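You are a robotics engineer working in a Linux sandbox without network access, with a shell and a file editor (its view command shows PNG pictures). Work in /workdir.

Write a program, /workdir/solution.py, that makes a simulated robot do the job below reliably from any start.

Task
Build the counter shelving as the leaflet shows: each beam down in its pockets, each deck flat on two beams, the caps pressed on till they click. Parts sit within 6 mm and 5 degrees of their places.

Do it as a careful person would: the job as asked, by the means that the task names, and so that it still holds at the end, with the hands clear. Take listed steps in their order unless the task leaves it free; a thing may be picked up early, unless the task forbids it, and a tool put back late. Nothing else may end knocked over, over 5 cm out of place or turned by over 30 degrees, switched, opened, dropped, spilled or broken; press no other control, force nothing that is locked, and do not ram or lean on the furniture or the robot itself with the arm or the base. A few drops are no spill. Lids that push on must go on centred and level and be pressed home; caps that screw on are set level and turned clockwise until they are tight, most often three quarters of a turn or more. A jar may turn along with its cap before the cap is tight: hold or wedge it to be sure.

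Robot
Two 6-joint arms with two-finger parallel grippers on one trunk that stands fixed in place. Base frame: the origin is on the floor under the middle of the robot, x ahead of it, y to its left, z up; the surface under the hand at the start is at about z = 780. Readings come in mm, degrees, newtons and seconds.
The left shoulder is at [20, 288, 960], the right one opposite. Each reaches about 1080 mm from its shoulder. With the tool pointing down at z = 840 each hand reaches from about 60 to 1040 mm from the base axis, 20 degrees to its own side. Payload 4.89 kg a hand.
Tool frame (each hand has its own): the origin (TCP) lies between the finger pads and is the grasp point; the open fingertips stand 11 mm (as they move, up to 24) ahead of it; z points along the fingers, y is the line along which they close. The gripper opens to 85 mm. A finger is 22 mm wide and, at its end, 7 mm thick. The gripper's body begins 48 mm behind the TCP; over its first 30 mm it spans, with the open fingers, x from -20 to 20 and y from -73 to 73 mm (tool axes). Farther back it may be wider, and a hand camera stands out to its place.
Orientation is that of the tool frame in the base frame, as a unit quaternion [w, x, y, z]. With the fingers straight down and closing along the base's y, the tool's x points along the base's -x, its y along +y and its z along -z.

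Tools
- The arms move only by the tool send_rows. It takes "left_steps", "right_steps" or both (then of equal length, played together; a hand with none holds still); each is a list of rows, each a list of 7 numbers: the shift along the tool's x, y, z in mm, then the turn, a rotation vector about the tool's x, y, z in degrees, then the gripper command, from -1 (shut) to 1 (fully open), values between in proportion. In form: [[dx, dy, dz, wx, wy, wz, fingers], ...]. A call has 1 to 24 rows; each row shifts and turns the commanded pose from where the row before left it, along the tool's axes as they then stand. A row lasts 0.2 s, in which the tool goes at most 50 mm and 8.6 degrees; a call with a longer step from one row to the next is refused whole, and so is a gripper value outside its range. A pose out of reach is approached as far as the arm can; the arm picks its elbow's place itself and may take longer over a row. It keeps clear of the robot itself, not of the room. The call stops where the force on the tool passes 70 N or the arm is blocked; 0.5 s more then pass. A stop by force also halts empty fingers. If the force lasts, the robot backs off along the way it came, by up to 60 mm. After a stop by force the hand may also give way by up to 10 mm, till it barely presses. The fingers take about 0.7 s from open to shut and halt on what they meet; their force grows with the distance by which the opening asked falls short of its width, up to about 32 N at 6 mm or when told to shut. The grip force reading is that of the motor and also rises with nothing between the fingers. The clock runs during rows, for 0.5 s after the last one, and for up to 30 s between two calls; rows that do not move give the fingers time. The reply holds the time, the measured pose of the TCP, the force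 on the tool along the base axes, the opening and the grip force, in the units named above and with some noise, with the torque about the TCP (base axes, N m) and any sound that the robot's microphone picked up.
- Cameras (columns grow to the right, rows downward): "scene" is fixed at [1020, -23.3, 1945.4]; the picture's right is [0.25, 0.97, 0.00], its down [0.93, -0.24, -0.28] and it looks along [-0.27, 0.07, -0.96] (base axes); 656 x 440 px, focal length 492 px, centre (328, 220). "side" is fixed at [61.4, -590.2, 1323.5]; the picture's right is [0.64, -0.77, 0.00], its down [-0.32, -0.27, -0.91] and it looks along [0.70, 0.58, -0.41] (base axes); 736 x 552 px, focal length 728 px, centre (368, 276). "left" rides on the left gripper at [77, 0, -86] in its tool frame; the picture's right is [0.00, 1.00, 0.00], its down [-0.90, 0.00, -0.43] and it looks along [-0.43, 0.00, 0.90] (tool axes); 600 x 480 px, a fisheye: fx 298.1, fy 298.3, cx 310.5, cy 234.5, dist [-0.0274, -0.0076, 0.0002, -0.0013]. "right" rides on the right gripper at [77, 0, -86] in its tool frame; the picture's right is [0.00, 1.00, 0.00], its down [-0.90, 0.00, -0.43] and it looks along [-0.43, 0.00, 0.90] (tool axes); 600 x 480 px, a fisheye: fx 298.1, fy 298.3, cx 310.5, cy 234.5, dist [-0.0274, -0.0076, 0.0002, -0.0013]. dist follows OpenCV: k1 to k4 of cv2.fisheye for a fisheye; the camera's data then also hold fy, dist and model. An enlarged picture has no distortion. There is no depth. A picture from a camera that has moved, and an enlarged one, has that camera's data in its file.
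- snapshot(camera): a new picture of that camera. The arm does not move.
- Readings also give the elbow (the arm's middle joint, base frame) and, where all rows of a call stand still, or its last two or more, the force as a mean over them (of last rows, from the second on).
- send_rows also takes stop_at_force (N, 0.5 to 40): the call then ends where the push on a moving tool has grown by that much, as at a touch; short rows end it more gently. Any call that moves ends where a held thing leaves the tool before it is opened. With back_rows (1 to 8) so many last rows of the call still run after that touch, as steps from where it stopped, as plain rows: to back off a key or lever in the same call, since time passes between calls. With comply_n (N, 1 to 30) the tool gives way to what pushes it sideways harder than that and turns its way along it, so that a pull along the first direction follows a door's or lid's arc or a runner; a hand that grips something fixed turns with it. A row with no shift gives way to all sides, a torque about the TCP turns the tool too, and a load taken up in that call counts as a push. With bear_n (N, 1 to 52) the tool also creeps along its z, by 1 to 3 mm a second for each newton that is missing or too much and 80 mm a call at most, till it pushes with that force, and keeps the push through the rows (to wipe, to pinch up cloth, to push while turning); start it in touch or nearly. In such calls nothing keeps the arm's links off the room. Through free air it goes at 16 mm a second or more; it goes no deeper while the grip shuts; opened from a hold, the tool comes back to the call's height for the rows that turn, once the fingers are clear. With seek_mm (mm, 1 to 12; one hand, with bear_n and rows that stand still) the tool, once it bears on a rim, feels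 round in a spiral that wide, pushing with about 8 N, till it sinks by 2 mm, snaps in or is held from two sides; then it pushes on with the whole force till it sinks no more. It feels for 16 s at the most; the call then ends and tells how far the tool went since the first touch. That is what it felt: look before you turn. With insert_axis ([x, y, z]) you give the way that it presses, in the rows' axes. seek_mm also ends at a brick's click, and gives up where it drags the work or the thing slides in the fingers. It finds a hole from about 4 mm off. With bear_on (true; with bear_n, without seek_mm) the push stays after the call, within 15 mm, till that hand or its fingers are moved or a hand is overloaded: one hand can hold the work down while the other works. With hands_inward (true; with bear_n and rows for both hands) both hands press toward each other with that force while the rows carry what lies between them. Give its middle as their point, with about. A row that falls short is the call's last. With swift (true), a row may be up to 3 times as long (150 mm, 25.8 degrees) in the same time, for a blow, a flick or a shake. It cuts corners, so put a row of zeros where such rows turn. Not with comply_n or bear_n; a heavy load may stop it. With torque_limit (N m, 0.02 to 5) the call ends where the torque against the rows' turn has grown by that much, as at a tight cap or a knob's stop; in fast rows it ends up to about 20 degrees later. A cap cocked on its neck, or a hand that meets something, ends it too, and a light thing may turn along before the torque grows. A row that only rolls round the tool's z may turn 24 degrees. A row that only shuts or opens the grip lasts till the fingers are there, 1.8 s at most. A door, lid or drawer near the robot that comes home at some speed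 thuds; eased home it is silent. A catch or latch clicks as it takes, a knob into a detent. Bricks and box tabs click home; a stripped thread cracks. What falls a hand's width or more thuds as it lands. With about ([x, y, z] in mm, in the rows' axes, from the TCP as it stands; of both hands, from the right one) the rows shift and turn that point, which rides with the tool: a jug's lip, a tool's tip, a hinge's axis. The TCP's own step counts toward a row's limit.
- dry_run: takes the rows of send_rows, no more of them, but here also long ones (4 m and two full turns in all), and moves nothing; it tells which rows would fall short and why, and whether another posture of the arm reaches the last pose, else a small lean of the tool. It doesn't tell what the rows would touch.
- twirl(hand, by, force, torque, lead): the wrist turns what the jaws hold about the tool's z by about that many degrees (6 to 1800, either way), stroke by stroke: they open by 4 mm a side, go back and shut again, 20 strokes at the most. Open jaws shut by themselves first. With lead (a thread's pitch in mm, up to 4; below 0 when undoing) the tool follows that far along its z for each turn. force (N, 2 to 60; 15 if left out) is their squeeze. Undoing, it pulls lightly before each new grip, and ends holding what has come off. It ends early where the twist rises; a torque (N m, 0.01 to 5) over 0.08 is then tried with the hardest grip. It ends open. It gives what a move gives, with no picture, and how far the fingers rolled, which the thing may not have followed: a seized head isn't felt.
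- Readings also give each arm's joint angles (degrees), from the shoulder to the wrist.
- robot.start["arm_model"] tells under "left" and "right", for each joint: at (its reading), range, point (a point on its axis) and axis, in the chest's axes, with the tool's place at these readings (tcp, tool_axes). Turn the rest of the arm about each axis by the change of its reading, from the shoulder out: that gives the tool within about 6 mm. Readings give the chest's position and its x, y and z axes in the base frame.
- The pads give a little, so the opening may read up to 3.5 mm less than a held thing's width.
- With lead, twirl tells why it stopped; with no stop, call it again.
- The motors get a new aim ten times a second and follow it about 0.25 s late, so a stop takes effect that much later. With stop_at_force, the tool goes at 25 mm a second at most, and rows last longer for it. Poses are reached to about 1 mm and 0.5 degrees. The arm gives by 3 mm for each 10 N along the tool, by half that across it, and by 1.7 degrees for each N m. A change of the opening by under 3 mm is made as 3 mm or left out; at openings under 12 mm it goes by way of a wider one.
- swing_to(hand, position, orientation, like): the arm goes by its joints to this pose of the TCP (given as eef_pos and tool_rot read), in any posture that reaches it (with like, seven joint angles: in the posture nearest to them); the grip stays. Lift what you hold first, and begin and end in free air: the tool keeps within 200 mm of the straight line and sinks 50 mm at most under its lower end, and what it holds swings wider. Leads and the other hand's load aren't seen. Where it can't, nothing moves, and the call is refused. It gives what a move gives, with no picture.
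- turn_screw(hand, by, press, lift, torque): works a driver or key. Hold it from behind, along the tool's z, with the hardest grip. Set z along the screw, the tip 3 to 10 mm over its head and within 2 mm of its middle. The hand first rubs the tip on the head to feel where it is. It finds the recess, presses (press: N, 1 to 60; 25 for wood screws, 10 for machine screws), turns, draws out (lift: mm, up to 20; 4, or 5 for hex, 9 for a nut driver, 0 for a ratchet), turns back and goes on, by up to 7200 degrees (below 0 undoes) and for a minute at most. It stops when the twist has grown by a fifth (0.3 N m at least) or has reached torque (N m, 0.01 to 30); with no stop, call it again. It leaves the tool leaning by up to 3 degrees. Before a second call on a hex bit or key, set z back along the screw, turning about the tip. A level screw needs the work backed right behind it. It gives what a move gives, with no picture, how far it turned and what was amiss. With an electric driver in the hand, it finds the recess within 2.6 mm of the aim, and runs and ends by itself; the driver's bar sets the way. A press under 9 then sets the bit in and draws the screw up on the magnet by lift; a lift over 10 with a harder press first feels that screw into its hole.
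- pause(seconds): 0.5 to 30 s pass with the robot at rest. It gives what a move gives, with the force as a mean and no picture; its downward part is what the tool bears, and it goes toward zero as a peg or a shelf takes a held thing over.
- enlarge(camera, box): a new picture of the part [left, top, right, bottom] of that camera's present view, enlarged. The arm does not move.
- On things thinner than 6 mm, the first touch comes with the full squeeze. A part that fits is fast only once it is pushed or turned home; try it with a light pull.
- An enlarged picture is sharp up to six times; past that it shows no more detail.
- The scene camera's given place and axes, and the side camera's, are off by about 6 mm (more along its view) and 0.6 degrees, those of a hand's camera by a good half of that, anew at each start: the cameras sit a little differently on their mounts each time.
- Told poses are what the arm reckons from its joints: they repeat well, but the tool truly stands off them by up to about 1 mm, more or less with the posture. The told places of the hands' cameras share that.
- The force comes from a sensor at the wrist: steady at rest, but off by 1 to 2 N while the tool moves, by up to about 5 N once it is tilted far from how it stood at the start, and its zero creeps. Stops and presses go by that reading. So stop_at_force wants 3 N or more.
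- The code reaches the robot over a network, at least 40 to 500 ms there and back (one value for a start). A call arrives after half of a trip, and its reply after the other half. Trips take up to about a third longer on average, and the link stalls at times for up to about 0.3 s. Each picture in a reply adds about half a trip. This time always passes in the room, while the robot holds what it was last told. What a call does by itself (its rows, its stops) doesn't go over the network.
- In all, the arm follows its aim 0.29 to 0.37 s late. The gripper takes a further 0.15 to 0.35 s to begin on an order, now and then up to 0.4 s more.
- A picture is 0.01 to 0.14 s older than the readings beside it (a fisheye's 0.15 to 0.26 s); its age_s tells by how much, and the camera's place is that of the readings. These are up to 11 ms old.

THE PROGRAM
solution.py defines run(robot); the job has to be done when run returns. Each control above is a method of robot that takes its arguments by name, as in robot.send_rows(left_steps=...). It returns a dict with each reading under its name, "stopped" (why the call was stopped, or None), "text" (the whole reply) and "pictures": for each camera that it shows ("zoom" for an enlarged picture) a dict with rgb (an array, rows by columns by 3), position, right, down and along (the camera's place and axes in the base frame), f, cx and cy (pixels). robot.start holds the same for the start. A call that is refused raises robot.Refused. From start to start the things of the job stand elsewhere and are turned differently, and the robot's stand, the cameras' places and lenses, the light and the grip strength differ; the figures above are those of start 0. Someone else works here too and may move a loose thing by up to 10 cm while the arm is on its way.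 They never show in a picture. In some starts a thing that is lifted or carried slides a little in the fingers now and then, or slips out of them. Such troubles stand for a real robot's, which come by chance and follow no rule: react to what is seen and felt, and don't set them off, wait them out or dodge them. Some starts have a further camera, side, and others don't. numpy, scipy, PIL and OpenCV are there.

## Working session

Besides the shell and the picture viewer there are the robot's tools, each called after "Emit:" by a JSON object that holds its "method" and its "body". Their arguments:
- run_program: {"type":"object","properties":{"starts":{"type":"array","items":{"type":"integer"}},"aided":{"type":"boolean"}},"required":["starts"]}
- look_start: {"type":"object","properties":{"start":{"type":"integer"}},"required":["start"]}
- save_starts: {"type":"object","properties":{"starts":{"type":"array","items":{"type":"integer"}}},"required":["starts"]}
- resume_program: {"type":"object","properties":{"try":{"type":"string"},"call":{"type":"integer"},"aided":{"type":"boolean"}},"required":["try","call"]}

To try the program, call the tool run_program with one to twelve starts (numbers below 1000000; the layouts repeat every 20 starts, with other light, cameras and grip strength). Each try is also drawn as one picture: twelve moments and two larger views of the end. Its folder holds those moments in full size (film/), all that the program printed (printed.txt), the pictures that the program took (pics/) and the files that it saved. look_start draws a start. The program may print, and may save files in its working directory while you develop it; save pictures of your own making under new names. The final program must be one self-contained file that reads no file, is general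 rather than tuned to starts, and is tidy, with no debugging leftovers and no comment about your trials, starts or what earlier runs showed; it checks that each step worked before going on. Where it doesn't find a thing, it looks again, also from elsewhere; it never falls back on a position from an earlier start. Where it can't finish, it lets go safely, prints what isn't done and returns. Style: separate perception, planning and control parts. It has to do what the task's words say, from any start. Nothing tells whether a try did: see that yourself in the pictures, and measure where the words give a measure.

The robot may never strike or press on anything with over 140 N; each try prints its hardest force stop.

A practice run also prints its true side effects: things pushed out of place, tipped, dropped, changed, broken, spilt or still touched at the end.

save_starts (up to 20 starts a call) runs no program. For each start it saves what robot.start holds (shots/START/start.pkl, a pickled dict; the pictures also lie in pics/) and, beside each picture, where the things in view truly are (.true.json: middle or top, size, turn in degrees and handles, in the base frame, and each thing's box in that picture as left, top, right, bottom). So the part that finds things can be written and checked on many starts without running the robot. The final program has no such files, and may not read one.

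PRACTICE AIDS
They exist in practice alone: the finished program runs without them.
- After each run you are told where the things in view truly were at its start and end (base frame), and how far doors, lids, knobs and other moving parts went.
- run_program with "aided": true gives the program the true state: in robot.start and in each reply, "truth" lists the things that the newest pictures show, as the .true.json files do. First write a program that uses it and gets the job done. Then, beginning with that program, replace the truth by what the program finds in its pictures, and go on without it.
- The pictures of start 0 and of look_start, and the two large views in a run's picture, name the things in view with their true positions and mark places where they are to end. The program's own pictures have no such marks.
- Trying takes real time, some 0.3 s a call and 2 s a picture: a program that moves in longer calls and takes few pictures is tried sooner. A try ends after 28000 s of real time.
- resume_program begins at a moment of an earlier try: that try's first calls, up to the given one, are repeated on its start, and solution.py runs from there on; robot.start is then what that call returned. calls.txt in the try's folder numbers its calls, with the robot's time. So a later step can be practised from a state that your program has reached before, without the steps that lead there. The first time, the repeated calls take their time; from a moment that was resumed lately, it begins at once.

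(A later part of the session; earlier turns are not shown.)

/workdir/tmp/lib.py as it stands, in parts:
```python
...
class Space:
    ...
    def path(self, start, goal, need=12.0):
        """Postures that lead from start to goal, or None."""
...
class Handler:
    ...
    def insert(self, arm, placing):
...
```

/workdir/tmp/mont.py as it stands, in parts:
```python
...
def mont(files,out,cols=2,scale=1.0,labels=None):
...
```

View /workdir/runs/026_start13/film.png

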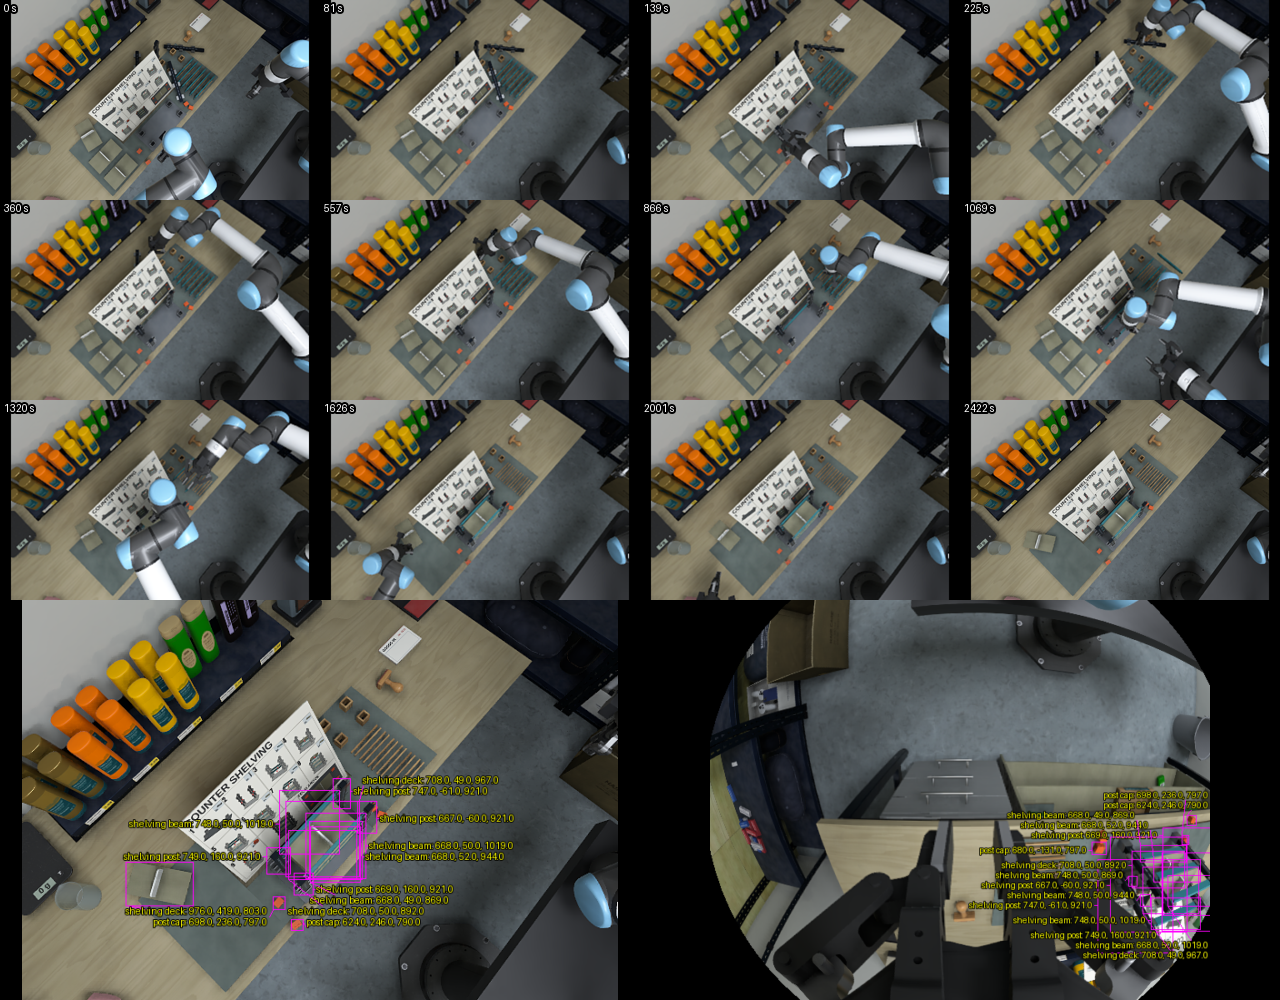

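```bash
cd /workdir; cat tmp/mont.py; ls runs/026_start13/pics | head -30; ls runs/026_start13/film; grep -n -e '^c9[0-9] ' -e '^c10[0-9] ' -e '^c2[89][0-9] ' -e '^c30[0-9] ' runs/026_start13/log.txt | cut -c1-200; cat runs/026_start13/printed.txt | tail -5
```

```text
import sys,cv2,numpy as np,os
def mont(files,out,cols=2,scale=1.0,labels=None):
    ims=[]
    for i,f in enumerate(files):
        im=cv2.imread(f) if isinstance(f,str) and os.path.exists(f) else (f if not isinstance(f,str) else np.zeros((100,100,3),np.uint8))
        if scale!=1: im=cv2.resize(im,None,fx=scale,fy=scale,interpolation=cv2.INTER_AREA if scale<1 else cv2.INTER_CUBIC)
        im=im.copy()
        cv2.putText(im,str(labels[i]) if labels else str(f)[-30:],(5,18),cv2.FONT_HERSHEY_SIMPLEX,0.55,(0,255,255),2)
        ims.append(im)
    h=max(i.shape[0] for i in ims);w=max(i.shape[1] for i in ims)
    rows=(len(ims)+cols-1)//cols
    M=np.zeros((rows*h,cols*w,3),np.uint8)
    for k,im in enumerate(ims):
        M[k//cols*h:k//cols*h+im.shape[0],k%cols*w:k%cols*w+im.shape[1]]=im
    cv2.imwrite(out,M)
if __name__=='__main__':
    mont(sys.argv[4:],sys.argv[1],int(sys.argv[2]),float(sys.argv[3]))
000_left.json
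000_left.png
000_right.json
000_right.png
000_scene.json
000_scene.png
000_side.json
000_side.png
006_zoom.json
006_zoom.png
009_zoom.json
009_zoom.png
011_zoom.json
011_zoom.png
014_zoom.json
014_zoom.png
016_zoom.json
016_zoom.png
019_zoom.json
019_zoom.png
023_zoom.json
023_zoom.png
025_zoom.json
025_zoom.png
028_zoom.json
028_zoom.png
030_zoom.json
030_zoom.png
033_zoom.json
033_zoom.png
00_0s.png
01_81s.png
02_139s.png
03_225s.png
04_360s.png
05_557s.png
06_866s.png
07_1069s.png
08_1320s.png
09_1626s.png
10_2001s.png
11_2422s.png
57:c92 p38 t192 shelving 0.64 170.2 [-0.25 0.28 0.48 -0.00 -0.04 -0.20]
58:c92 p38 t192 shelving 0.58 75.4 [-0.20 -1.38 -0.38 -0.01 -0.02 -0.26]
59:c92 p38 t192   post 1 1 0.84 75.4 [0.03 0.05 0.01]
60:c92 p38 t192 SEATED rear right post 0.80 100.2 [-0.09 -0.25 -0.01 0.13 0.04 0.01]
61:c92 p38 t192 CHECKPOINT built 2 real 235 cpu 40
62:c98 p40 t209 inspect post [919.8 -390.6 794.5] [0.76 0.75] [[1.70 0.95] [1.58 178.9]]
63:c98 p40 t209 MOVE Pick post [918.5 -391.3 795.3 51.6 91.6 102.7] right 51.0 [0.00 21.4 40.7 58.1 58.1 -75.7]
64:c101 p41 t215 glance 0.73 115.5 [0.34 -0.28 0.30] 0.55
65:c103 p41 t220 approach None [0.34 -0.14 0.24 -0.05 0.38 0.04] [-0.10 -1.80 1.00]
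66:c104 p41 t221 shut 19.9 20 [1.40 0.30 1.00] 33.0
67:c105 p41 t225 lifted 19.9 [0.80 0.60 -1.50]
68:c106 p42 t225 load 1 False 0.85 99.9 [0.15 0.10 0.32 -0.36 0.06 -0.19]
69:c106 p42 t225 INSERT front left post 20.0
70:c109 p42 t239 watched True [-1.63 253.9 134.4]
167:c282 p87 t662 inspect post [1017.6 -370.5 787.9] [0.78 0.78] [[3.71 2.31] [3.71 180.0]]
168:c282 p87 t662 MOVE Pick post [1016.7 -367.4 789.6 89.4 -17.3 -17.8] right 9.14 [0.00 21.6 2.21 90.7 90.7 -52.4]
169:c286 p88 t669 glance 0.77 92.3 [0.57 -1.15 -1.14] 0.94
170:c288 p88 t674 approach None [-0.14 0.18 -0.08 0.01 -0.06 0.09] [0.70 1.00 0.10]
171:c289 p88 t675 shut 19.9 20 [0.20 1.10 0.20] 32.7
172:c298 p88 t693 TROUBLE the right hand met something
173:c298 p88 t693 CHECKPOINT built 3 real 817 cpu 149
174:c302 p90 t700 inspect post [1017.3 -368.5 788.5] [0.83 0.83] [[0.77 0.40] [0.77 0.39]]
175:c302 p90 t700 MOVE Pick post [1017.2 -367.9 787.9 88.8 -17.6 -18.3] right 16.9 [0.00 21.6 -15.8 90.7 90.7 -52.4]
176:c306 p91 t706 glance 0.78 87.1 [-0.37 -0.35 -0.08] 0.10
177:c308 p91 t711 approach None [0.75 -0.62 0.29 0.04 -0.33 0.33] [0.70 1.50 0.50]
178:c309 p91 t712 shut 19.9 20 [1.30 1.50 1.00] 32.8
Not done: deck of level 3, rear left cap, rear right cap, front left cap, front right cap
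```

```bash
cd /workdir/runs/026_start13; python3 ../../tmp/mont.py /workdir/tmp/m1.png 3 0.75 pics/009_zoom.png pics/09[78]_zoom.png pics/101_zoom.png pics/129_zoom.png pics/13[03]_zoom.png pics/28[126]_zoom.png pics/30[126]_zoom.png 2>&1; ls pics/09[5-9]* pics/10[0-2]* pics/12[5-9]* pics/13[0-5]* pics/28* pics/30* | grep png | tr '\n' ' '
```

```text
pics/096_zoom.png pics/097_zoom.png pics/1000_zoom.png pics/1002_zoom.png pics/1004_zoom.png pics/1006_zoom.png pics/1008_zoom.png pics/100_zoom.png pics/1012_zoom.png pics/101_zoom.png pics/1023_zoom.png pics/1025_zoom.png pics/1027_zoom.png pics/130_zoom.png pics/135_zoom.png pics/288_zoom.png pics/302_zoom.png pics/308_zoom.png ls: cannot access 'pics/12[5-9]*': No such file or directory
```

View /workdir/tmp/m1.png

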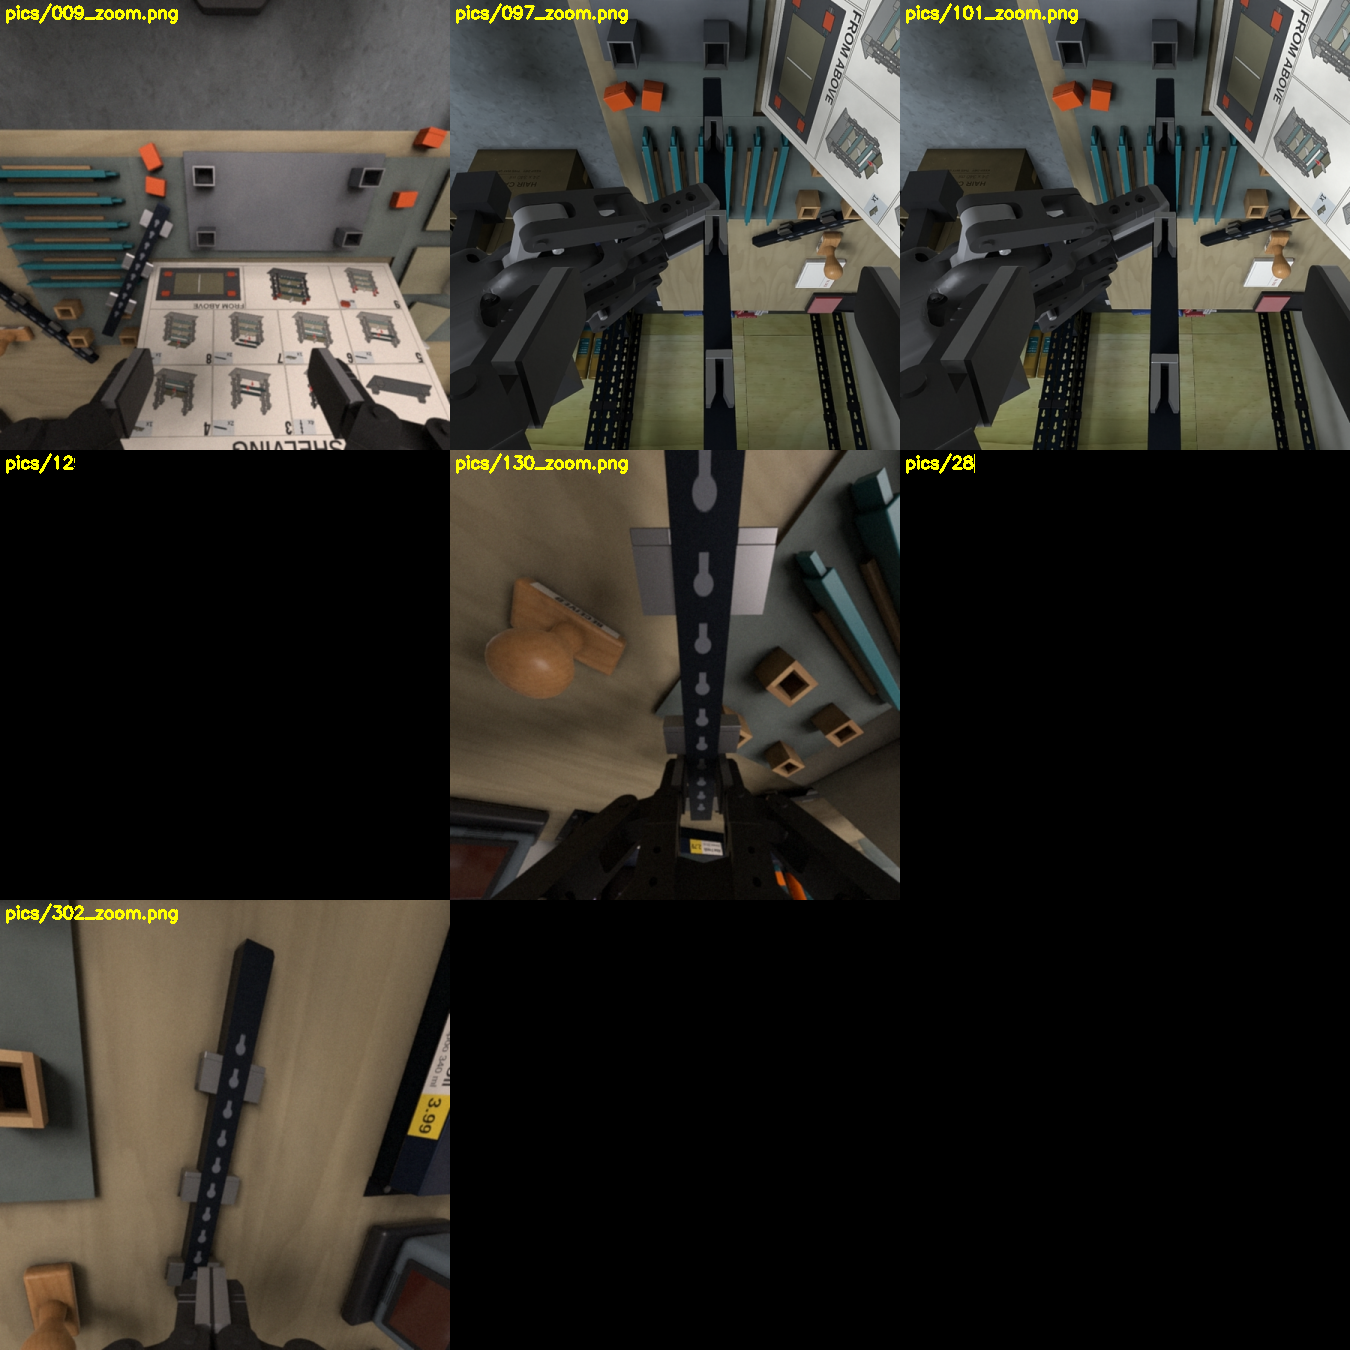

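```bash
cd /workdir/runs/026_start13; sed -n '1,3p;100,108p;284,312p' calls.txt | cut -c1-170; ls pics | grep png | sort -n | awk -F_ '$1>=300 && $1<=380' | tr '\n' ' '
```

```text
1 1.5 s send_rows
2 2.6 s send_rows
3 5.8 s send_rows
100 215.2 s send_rows
101 215.3 s enlarge
102 217.3 s send_rows
103 219.7 s send_rows
104 221.0 s send_rows
105 224.7 s send_rows
106 224.8 s enlarge
107 231.1 s send_rows
108 234.2 s send_rows
284 667.4 s send_rows
285 669.1 s send_rows
286 669.2 s enlarge
287 671.2 s send_rows
288 673.6 s send_rows
289 675.1 s send_rows
290 676.4 s send_rows
291 679.9 s send_rows
292 681.3 s send_rows
293 684.4 s send_rows
294 685.3 s send_rows
295 687.0 s send_rows
296 688.9 s send_rows
297 691.5 s send_rows
298 693.0 s send_rows
299 696.9 s send_rows
300 697.1 s enlarge
301 700.1 s send_rows
302 700.2 s enlarge
303 701.6 s send_rows
304 704.8 s send_rows
305 706.5 s send_rows
306 706.6 s enlarge
307 708.6 s send_rows
308 711.0 s send_rows
309 712.3 s send_rows
310 715.2 s send_rows
311 719.3 s send_rows
312 721.6 s send_rows
302_zoom.png 308_zoom.png 321_zoom.png 325_zoom.png 329_zoom.png 344_zoom.png 346_zoom.png 350_zoom.png 357_zoom.png 364_zoom.png 365_zoom.png 367_zoom.png 368_zoom.png 371_zoom.png 372_zoom.png 373_zoom.png 378_zoom.png 379_zoom.png 
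```

```bash
cd /workdir; cat > tmp/pp.py <<'E'
# usage: pp.py RUN out cols scale n1 n2 ...   (montage of the program's n-th pictures; a-b ranges)
import sys,glob,os
sys.path.insert(0,'/workdir/tmp')
from mont import mont
run,out,cols,scale=sys.argv[1:5]
fs=sorted(glob.glob(f'/workdir/runs/{run}/pics/*_zoom.png'),key=lambda f:int(os.path.basename(f).split('_')[0]))
ns=[]
for a in sys.argv[5:]:
    ns+=list(range(int(a.split('-')[0]),int(a.split('-')[-1])+1))
mont([fs[n-1] for n in ns],out,int(cols),float(scale),[f'p{n}' for n in ns])
E
python3 tmp/pp.py 026_start13 tmp/m1.png 4 0.55 83-94
```

```text
(no output)
```

View /workdir/tmp/m1.png

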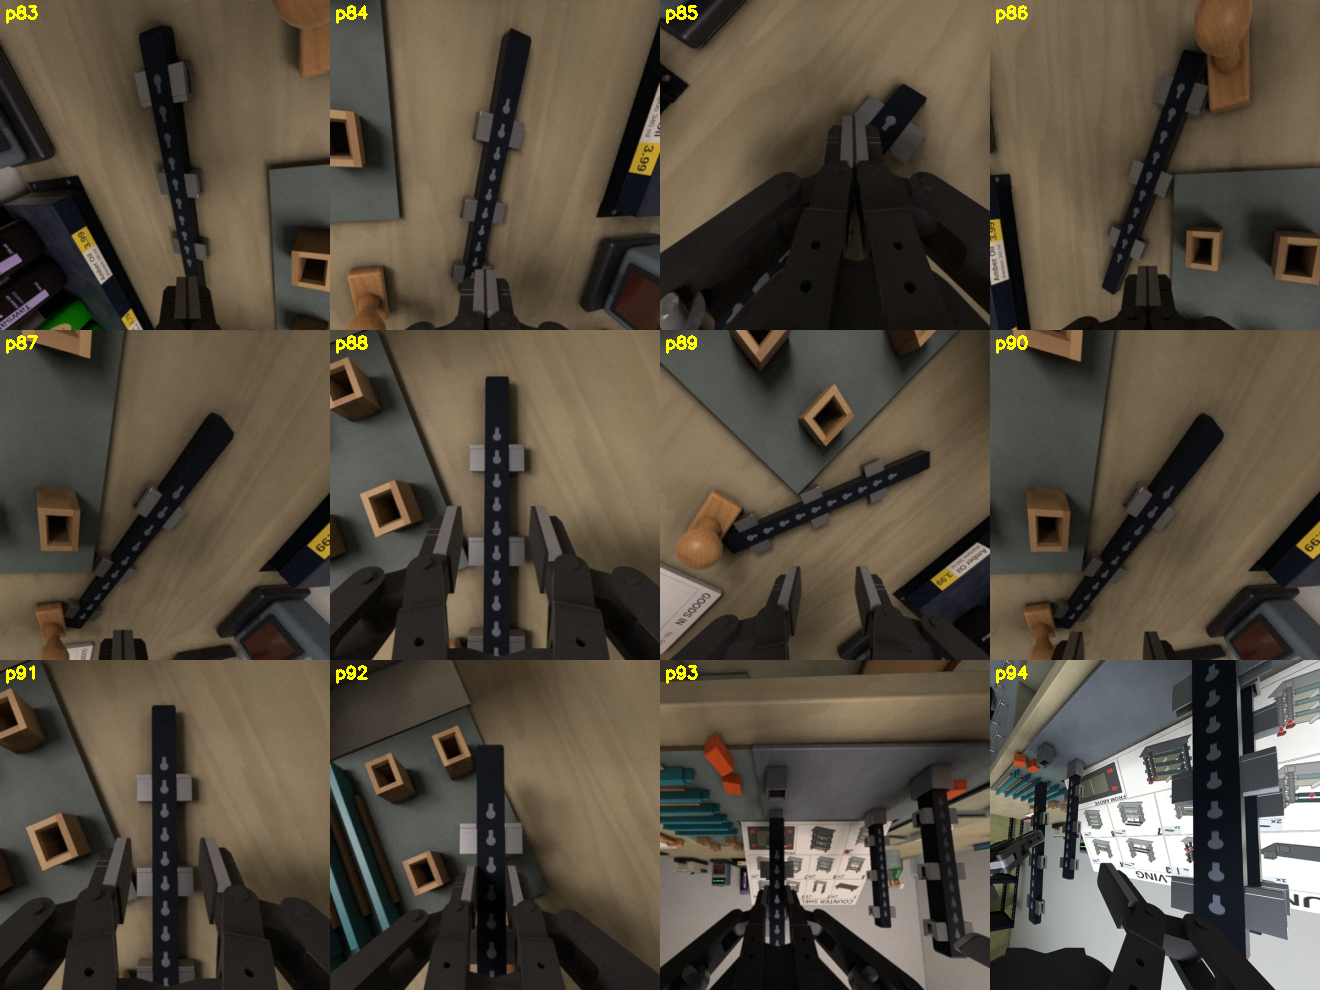

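```bash
cd /workdir; sed -n 1,344p src/c_shapes.py
```

```text
# ---------------------------------------------------------------- shapes (mm)

CORNER_SIGNS = np.array(list(itertools.product((-1, 1), repeat=3)), float)
FACE_CORNERS = [(0, 1, 3, 2), (4, 6, 7, 5), (0, 4, 5, 1), (2, 3, 7, 6), (0, 2, 6, 4), (1, 5, 7, 3)]

# What sets a surface off from its surroundings, as weights on log red, green and blue.
ANY = np.zeros(3)
LIGHT = np.ones(3) / 3
DARK = -LIGHT
TEAL = np.array([-1.0, 0.5, 0.5])
ORANGE = np.array([1.0, -0.5, -0.5]) * 0.6


def block(x, y, z):
    return np.array(list(itertools.product(sorted(x), sorted(y), sorted(z))), float)


def box(half_x, half_y, z):
    return block((-half_x, half_x), (-half_y, half_y), z)


def padded(points, margin):
    return (np.reshape(points, (-1, 1, 3)) + margin * CORNER_SIGNS).reshape(-1, 3)


def tapered(half_low, half_high, z):
    corners = box(1, 1, z)
    corners[0::2, :2] *= half_low
    corners[1::2, :2] *= half_high
    return corners


def planes_of(corners):
    """Outward planes (normal, offset) of a six-sided piece."""
    faces = corners[FACE_CORNERS]
    normals = np.cross(faces[:, 2] - faces[:, 0], faces[:, 3] - faces[:, 1])
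    normals /= np.linalg.norm(normals, axis=1, keepdims=True)
    middles = faces.mean(1)
    normals *= np.sign(((middles - corners.mean(0)) * normals).sum(1))[:, None]
    return np.column_stack([normals, (normals * middles).sum(1)])


def fill(corners, radius):
    """Spheres (x, y, z, r) that stand in for a box."""
    low, high = corners.min(0), corners.max(0)
    radius = min(radius, (high - low).min() / 2)
    rows = [np.linspace(a + radius, b - radius, 1 + math.ceil((b - a - 2 * radius) / max(1.2 * radius, 4.5) - 0.01))
            for a, b in zip(low, high)]
    return np.array([[*p, radius] for p in itertools.product(*rows)])


class Shape:
    """A rigid thing: solid pieces, and points on the edges that show in pictures.

    An edge point has a place, a tangent, the normals of its two faces, the way out of the
    surface and the surface's contrast. Outline points show only where one face is turned away."""

    def __init__(self, kind, solids, spacing=6.0, symmetries=None):
        self.kind, self.solids, self.spacing = kind, np.array(solids), spacing
        self.planes = np.array([planes_of(c) for c in solids])
        self.symmetries = [pose(rotation=R) for R in symmetries or (np.eye(3), rot(Z, 180))]
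        self.edges = np.zeros((0, 20))
        self.spheres, self.coloured = np.zeros((0, 4)), slice(None)

    def line(self, a, b, face, other, out, contrast, outline, detail=0.0):
        a, b = np.asarray(a, float), np.asarray(b, float)
        count = max(1, round(np.linalg.norm(b - a) / self.spacing))
        rows = [[*(a + (b - a) * (i + 0.5) / count), *unit(b - a), *face, *other, *unit(out), *contrast, outline, detail]
                for i in range(count)]
        self.edges = np.vstack([self.edges, rows])

    def outline(self, corners, contrast, shortest=3.5, without=(), creases=False):
        normals = planes_of(corners)[:, :3]
        for i, j in itertools.combinations(range(6), 2):
            ends = corners[sorted(set(FACE_CORNERS[i]) & set(FACE_CORNERS[j]))]
            if len(ends) == 2 and np.linalg.norm(ends[1] - ends[0]) >= shortest and not {i, j} & set(without):
                self.line(*ends, normals[i], normals[j], normals[i] + normals[j], contrast, True)
                if creases:
                    self.line(*ends, normals[i], normals[j], normals[i] + normals[j], ANY, False)

    def patch(self, points, normal, contrast, detail=0.0, closed=True, hole=False):
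        """The border of a flat patch; detail is its least size, for views too coarse to show it."""
        points = np.asarray(points, float)
        for a, b in list(zip(points, np.roll(points, -1, 0)))[:None if closed else -1]:
            out = np.cross(b - a, normal)
            out *= np.sign(out @ (a - points.mean(0))) * (-1 if hole else 1)
            self.line(a, b, normal, normal, out, contrast, False, detail)


POST_LENGTH, POCKET_FLOOR, POCKET_HEIGHT, LEVEL_PITCH = 250.0, 62.0, 18.0, 75.0
SOCKET_X, SOCKET_Y, SOCKET_DEPTH, PLATE_THICKNESS, MAT_THICKNESS = 40.0, 110.0, 34.0, 8.0, 8.0
BEAM_HEIGHT, DECK_CLEAT, CAP_HEIGHT, CAP_ROOF = 22.0, 7.0, 18.0, 5.5


def post_shape():
    """Origin in the middle, z toward the top end, x toward the pockets."""
    pockets = [block((10 * s, 22 * s), (-6, 6), (-67 + LEVEL_PITCH * k, -45 + LEVEL_PITCH * k))
               for k in range(3) for s in (-1, 1)]
    shape = Shape("post", [box(10, 7, (-125, 125))] + pockets, 7.0)
    shape.outline(box(10, 7, (-122.5, 122.5)), DARK, without=(4, 5))
    shape.outline(tapered((9, 6), (10, 7), (-125, -122.5)), DARK)
    shape.outline(tapered((10, 7), (9, 6), (122.5, 125)), DARK)
    for pocket in pockets:
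        shape.outline(pocket, ANY)
    for side, k in itertools.product((-1, 1), range(10)):
        z, y = -73.0 + 19 * k, 7.0 * side
        head = [(3.5 * math.sin(a), y, z - 3.5 * math.cos(a)) for a in np.radians([45, 135, 225, 315])]
        shape.patch(np.array(head) * [1.29, 1, 1.29] - [0, 0, 0.29 * z], side * Y, LIGHT, 5.0, closed=False)
        shape.line((-1.5, y, z - 7.6), (1.5, y, z - 7.6), side * Y, side * Y, -Z, LIGHT, False, 3.0)
    shape.spheres = np.vstack([fill(shape.solids[0], 7)] + [fill(p, 6) for p in pockets])
    shape.coloured = np.abs(shape.spheres[:, 0]) < 10
    return shape


def bar_shape():
    """A post's long edges alone."""
    shape = Shape("post", [box(10, 7, (-125, 125))], 12.0)
    shape.outline(box(10, 7, (-108, 108)), DARK, without=(4, 5))
    return shape


def beam_shape():
    """Origin in the middle, x along the beam, z up. The end tabs are flush with the underside."""
    tabs = [block((85.5 * s, 98.5 * s), (-1.5, 1.5), (-11, 8)) for s in (-1, 1)]
    shape = Shape("beam", [box(85.5, 4, (-11, 11))] + tabs, 5.0)
    shape.outline(box(85.4, 3.85, (-10.85, 10.85)), TEAL, without=(0, 1), creases=True)
    for s, tab in zip((-1, 1), tabs):
        shape.outline(block((86 * s, 98.4 * s), (-1.4, 1.4), (-10.5, 8)), TEAL, 2.0, without=((1 - s) // 2,))
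    shape.spheres = np.vstack([fill(shape.solids[0], 4)] + [fill(t, 1.5) for t in tabs])
    return shape


def deck_shape():
    """Origin in the middle of the plate's underside, x along the deck, z up."""
    plate, handle, cleats = box(84, 44, (0, 4)), box(2.5, 38, (4, 30)), box(70, 35, (-DECK_CLEAT, 0))
    shape = Shape("deck", [plate, handle, cleats], 7.0)
    shape.patch(plate[[1, 3, 7, 5]], Z, ANY)
    for s in (-1, 1):
        shape.line((2.4 * s, -32, 30), (2.4 * s, 32, 30), Z, Z, s * X, LIGHT, False)
        shape.line((2.5 * s, -38, 4), (2.5 * s, 38, 4), s * X, s * X, -Z, ANY, False)
    shape.spheres = np.vstack([fill(box(84, 44, (-2, 6)), 4), fill(handle, 2.5)])
    shape.coloured = shape.spheres[:, 2] > 26
    return shape


def cap_shape():
    """Origin in the middle, x along the long side, z toward the closed top."""
    shape = Shape("cap", [box(13, 10, (-9, 9))], 3.5)
    shape.outline(box(12.9, 9.9, (-9, 8.8)), ORANGE)
    shape.spheres = fill(shape.solids[0], 5)
    return shape


def base_shape():
    """Origin in the middle of the plate's top, y along the shelving."""
    plate = box(67.3, 139.2, (-PLATE_THICKNESS, 0))
    sockets = [box(10.9, 13.9, (0, SOCKET_DEPTH)) + (SOCKET_X * i, SOCKET_Y * j, 0) for i in (-1, 1) for j in (-1, 1)]
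    shape = Shape("base", [plate] + sockets, 5.0)
    for socket in sockets:
        middle = socket[1::2].mean(0)
        shape.patch(socket[[1, 3, 7, 5]], Z, LIGHT)
        shape.patch(box(9.3, 12.3, (0, 0))[[1, 3, 7, 5]] + middle, Z, LIGHT, 2.0, hole=True)
        shape.outline(socket, DARK, without=(5,))
    shape.spacing = 15.0
    shape.patch(plate[[1, 3, 7, 5]], Z, ANY)
    return shape


def tray_shape():
    """The U-shaped mat with its beam rails and post holders. Origin on its top, under the base."""
    front, bay, back, inner, outer = -62.0, 85.0, 278.0, 217.7, 440.0
    mats = [block((front, back), (s * inner, s * outer), (-MAT_THICKNESS, 0)) for s in (-1, 1)]
    mats.append(block((front, bay), (-inner, inner), (-MAT_THICKNESS, 0)))
    rails = [box(2, 60, (0, 8)) + (-42.5 + 33.06 * k + s * 7.3, -329.5, 0) for k in range(6) for s in (-1, 1)]
    holders = [box(13.5, 16.3, (0, 30)) + (x, y, 0) for x in (175, 242.5) for y in (-274.3, -374.2)]
    shape = Shape("tray", mats + rails + holders, 23.0, [np.eye(3)])
    rim = [(front, -outer), (back, -outer), (back, -inner), (bay, -inner), (bay, inner), (back, inner), (back, outer), (front, outer)]
    for a, b in zip(rim, rim[1:] + rim[:1]):
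        out = unit(np.cross((*np.subtract(b, a), 0), Z))
        for z, face in ((0, Z), (-MAT_THICKNESS, -Z)):
            shape.line((*a, z), (*b, z), face, out, out, 0.8 * TEAL + 0.3 * DARK, True)
    shape.spacing = 7.0
    for holder in holders:
        shape.outline(holder, ORANGE)
    return shape


STAND_HALF_WIDTH, STAND_PANEL, STAND_FOLD = 210.0, 299.0, rot(Y, -60.4)


def stand_shape():
    """The leaflet's stand. Origin in the middle of its fold, x along its foot plate."""
    panel = block((0, STAND_PANEL), (-STAND_HALF_WIDTH, STAND_HALF_WIDTH), (-3, 0)) @ STAND_FOLD.T + 2.5 * Z
    plate = block((0, 192), (-STAND_HALF_WIDTH, STAND_HALF_WIDTH), (-1, 3))
    gusset = np.array([(x, y, z) for pair in (((0, 0), (120, 208)), ((180, 0), (123, 208))) for y in (-1.5, 1.5) for x, z in pair])
    shape = Shape("stand", [panel, plate, gusset + 126 * Y, gusset - 126 * Y], 14.0, [np.eye(3)])
    shape.outline(panel, LIGHT)
    shape.outline(plate, LIGHT)
    return shape


POST, BAR, BEAM, DECK, CAP = post_shape(), bar_shape(), beam_shape(), deck_shape(), cap_shape()
BASE, TRAY, STAND = base_shape(), tray_shape(), stand_shape()
MATS, FITTINGS = Shape("mats", TRAY.solids[:3]), Shape("fittings", TRAY.solids[3:])

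MAX_OPENING = 85.0
CAMERA_MOUNT = pose((77, 0, -86), np.column_stack([Y, (-0.9027, 0, -0.4303), (-0.4303, 0, 0.9027)]))


def fingertip(opening):
    """How far the fingertips stand ahead of the TCP."""
    return 24.5 - 57.0 + math.sqrt(57.0 ** 2 - (opening / 2 - 5.2) ** 2) + 0.5 * opening / MAX_OPENING


def hand_blocks(opening):
    """The gripper's pieces, each with the radius of the spheres that fill it."""
    half, tip = opening / 2, fingertip(opening)
    elbow, elbow_z = 61 + 12 * math.sin(opening / MAX_OPENING * math.pi / 2), -61 - 0.3 * opening
    pieces = [(box(20, 42, (-100, -47)), 14), (block((-55, -30), (-17, 17), (-119, -81)), 12),
              (block((64, 97), (-15, 15), (-115, -82)), 14), (block((37, 68), (-6, 6), (-124, -102)), 6)]
    for s in (-1, 1):
        middle = (half + 29 + elbow) / 2
        pieces += [(block((-11, 11), (s * half, s * (half + 6.6)), (tip - 37.5, tip)), 3.3),
                   (block((-7.5, 7.5), (s * (half + 5), s * (half + 12.5)), (tip - 40, tip - 6)), 3.8),
                   (block((-19, 19), (s * (half + 1), s * (half + 30)), (tip - 54, tip - 38)), 8),
                   (block((-15, 15), (s * (middle - 18), s * (middle + 4)), (elbow_z + 6, tip - 50)), 9),
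                   (block((-15, 15), (s * 40, s * elbow), (elbow_z - 12, elbow_z + 12)), 10)]
    return pieces


@functools.lru_cache(None)
def hand_spheres(opening):
    body = [[0, 0, z, 39.0] for z in np.linspace(-125, -262, 8)] + [[0, 0, -108, 30.0]]
    return np.vstack([fill(c, r) for c, r in hand_blocks(opening)] + [body])


@functools.lru_cache(None)
def hand_shape(opening):
    """The gripper as something that hides things in pictures."""
    links = [block((-20, 20), (s * 6, s * (opening / 2 + 10)), (-50, fingertip(opening) - 38)) for s in (-1, 1)]
    return Shape("hand", [c for c, _ in hand_blocks(opening)] + links + [box(39, 39, (-300, -100))])


def finger_shape():
    """The edges of the wide open pads that the hand's own camera sees."""
    shape = Shape("fingers", [box(1, 1, (-60, -58))], 1.5)
    half, tip, back = 42.6, 11.1, -26.35
    for s in (-1, 1):
        rubber, inner, outer = s * half, s * (half + 1.31), s * (half + 6.43)
        for a, b, face, out, contrast in (
                ((11, inner, back + 2), (11, inner, back + 29), X, -s * Y, LIGHT),
                ((11, outer, back + 2), (11, outer, back + 20), X, s * Y, LIGHT),
                ((7, inner + 0.5 * s, back), (7, inner + 3.5 * s, back), -Z, -X, LIGHT),
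                ((7.5, inner, back), (10.7, inner, back), -Z, -s * Y, LIGHT),
                ((-11.1, rubber, back + 3), (-11.1, rubber, back + 28), -s * Y, -X, DARK),
                ((-6, rubber, tip), (6, rubber, tip), -s * Y, Z, DARK)):
            shape.line(a, b, face, face, out, contrast, False)
    return shape


class Thing:
    """A shape at a pose in the base frame."""

    def __init__(self, shape, T, score=1.0, support=0.0):
        self.shape, self.T, self.score, self.support, self.merit = shape, T, score, support, score

    @property
    def at(self):
        return self.T[:3, 3]

    def planes(self):
        normals = self.shape.planes[..., :3] @ self.T[:3, :3].T
        return np.concatenate([normals, self.shape.planes[..., 3:] + (normals @ self.at)[..., None]], -1)

    def corners(self):
        return apply(self.T, self.shape.solids.reshape(-1, 3))

    def spheres(self):
        return moved(self.T, self.shape.spheres)


def joined(things):
    """Several things as a rigid one, in the frame of the first."""
    offsets = [inv(things[0].T) @ thing.T for thing in things]
    shape = Shape("shelving", np.concatenate([apply(T, thing.shape.solids) for T, thing in zip(offsets, things)]))
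    for T, thing in zip(offsets, things):
        edges = thing.shape.edges.copy()
        edges[:, :15] = (edges[:, :15].reshape(-1, 3) @ T[:3, :3].T).reshape(-1, 15)
        edges[:, :3] += T[:3, 3]
        shape.edges = np.vstack([shape.edges, edges])
    return Thing(shape, things[0].T)


def moved(T, spheres):
    return np.column_stack([apply(T, spheres[:, :3]), spheres[:, 3]])


class Solids:
    """Things merged for distance and line-of-sight questions."""

    def __init__(self, things, clutter=None):
        self.clutter = clutter
        self.planes = np.concatenate([t.planes() for t in things]) if things else np.zeros((0, 6, 4))

    @staticmethod
    def distances(planes, points):
        d = (points @ planes[..., :3].reshape(-1, 3).T - planes[..., 3].ravel()).reshape(len(points), -1, 6)
        outside = np.maximum(d, 0)
        return np.sqrt(np.einsum("ijk,ijk->ij", outside, outside)) + np.minimum(d.max(2), 0)

    def near(self, points, reach):
        middle = (points.min(0) + points.max(0)) / 2
        reach += np.linalg.norm(points - middle, axis=1).max()
        return self.planes[self.distances(self.planes, middle[None])[0] < reach] if len(self.planes) else self.planes

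    def clearance(self, spheres, enough=30.0):
        """Least distance between the spheres and the solids, counted up to enough."""
        enough = min(enough, self.clutter.clearance(spheres)) if self.clutter else enough
        planes = self.near(spheres[:, :3], spheres[:, 3].max() + max(enough, 0))
        if not len(planes):
            return enough
        return min(enough, float((self.distances(planes, spheres[:, :3]).min(1) - spheres[:, 3]).min()))

    def gaps(self, spheres):
        """Distance of each sphere from the solids, counted up to 30."""
        planes = self.near(spheres[:, :3], 45.0)
        return self.distances(planes, spheres[:, :3]).min(1) - spheres[:, 3] if len(planes) else np.full(len(spheres), 30.0)

    def entry(self, eye, rays, skin=0.0):
        """At what multiple of each ray it first enters a solid that is shrunk by skin; infinite if never."""
        if not len(self.planes) or not len(rays):
            return np.full(len(rays), np.inf)
        normals = self.planes[..., :3].reshape(-1, 3)
        rate = rays @ normals.T
        rate[np.abs(rate) < 1e-9] = 1e-9
        t = (self.planes[..., 3].ravel() - skin - normals @ eye) / rate
        enter = np.where(rate < 0, t, 0).reshape(len(rays), -1, 6).max(2)
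        leave = np.where(rate > 0, t, np.inf).reshape(len(rays), -1, 6).min(2)
        return np.where((enter > 0) & (enter < leave), enter, np.inf).min(1)

    def hide(self, eye, points):
        return self.entry(eye, points - eye, 0.4) < 1
```

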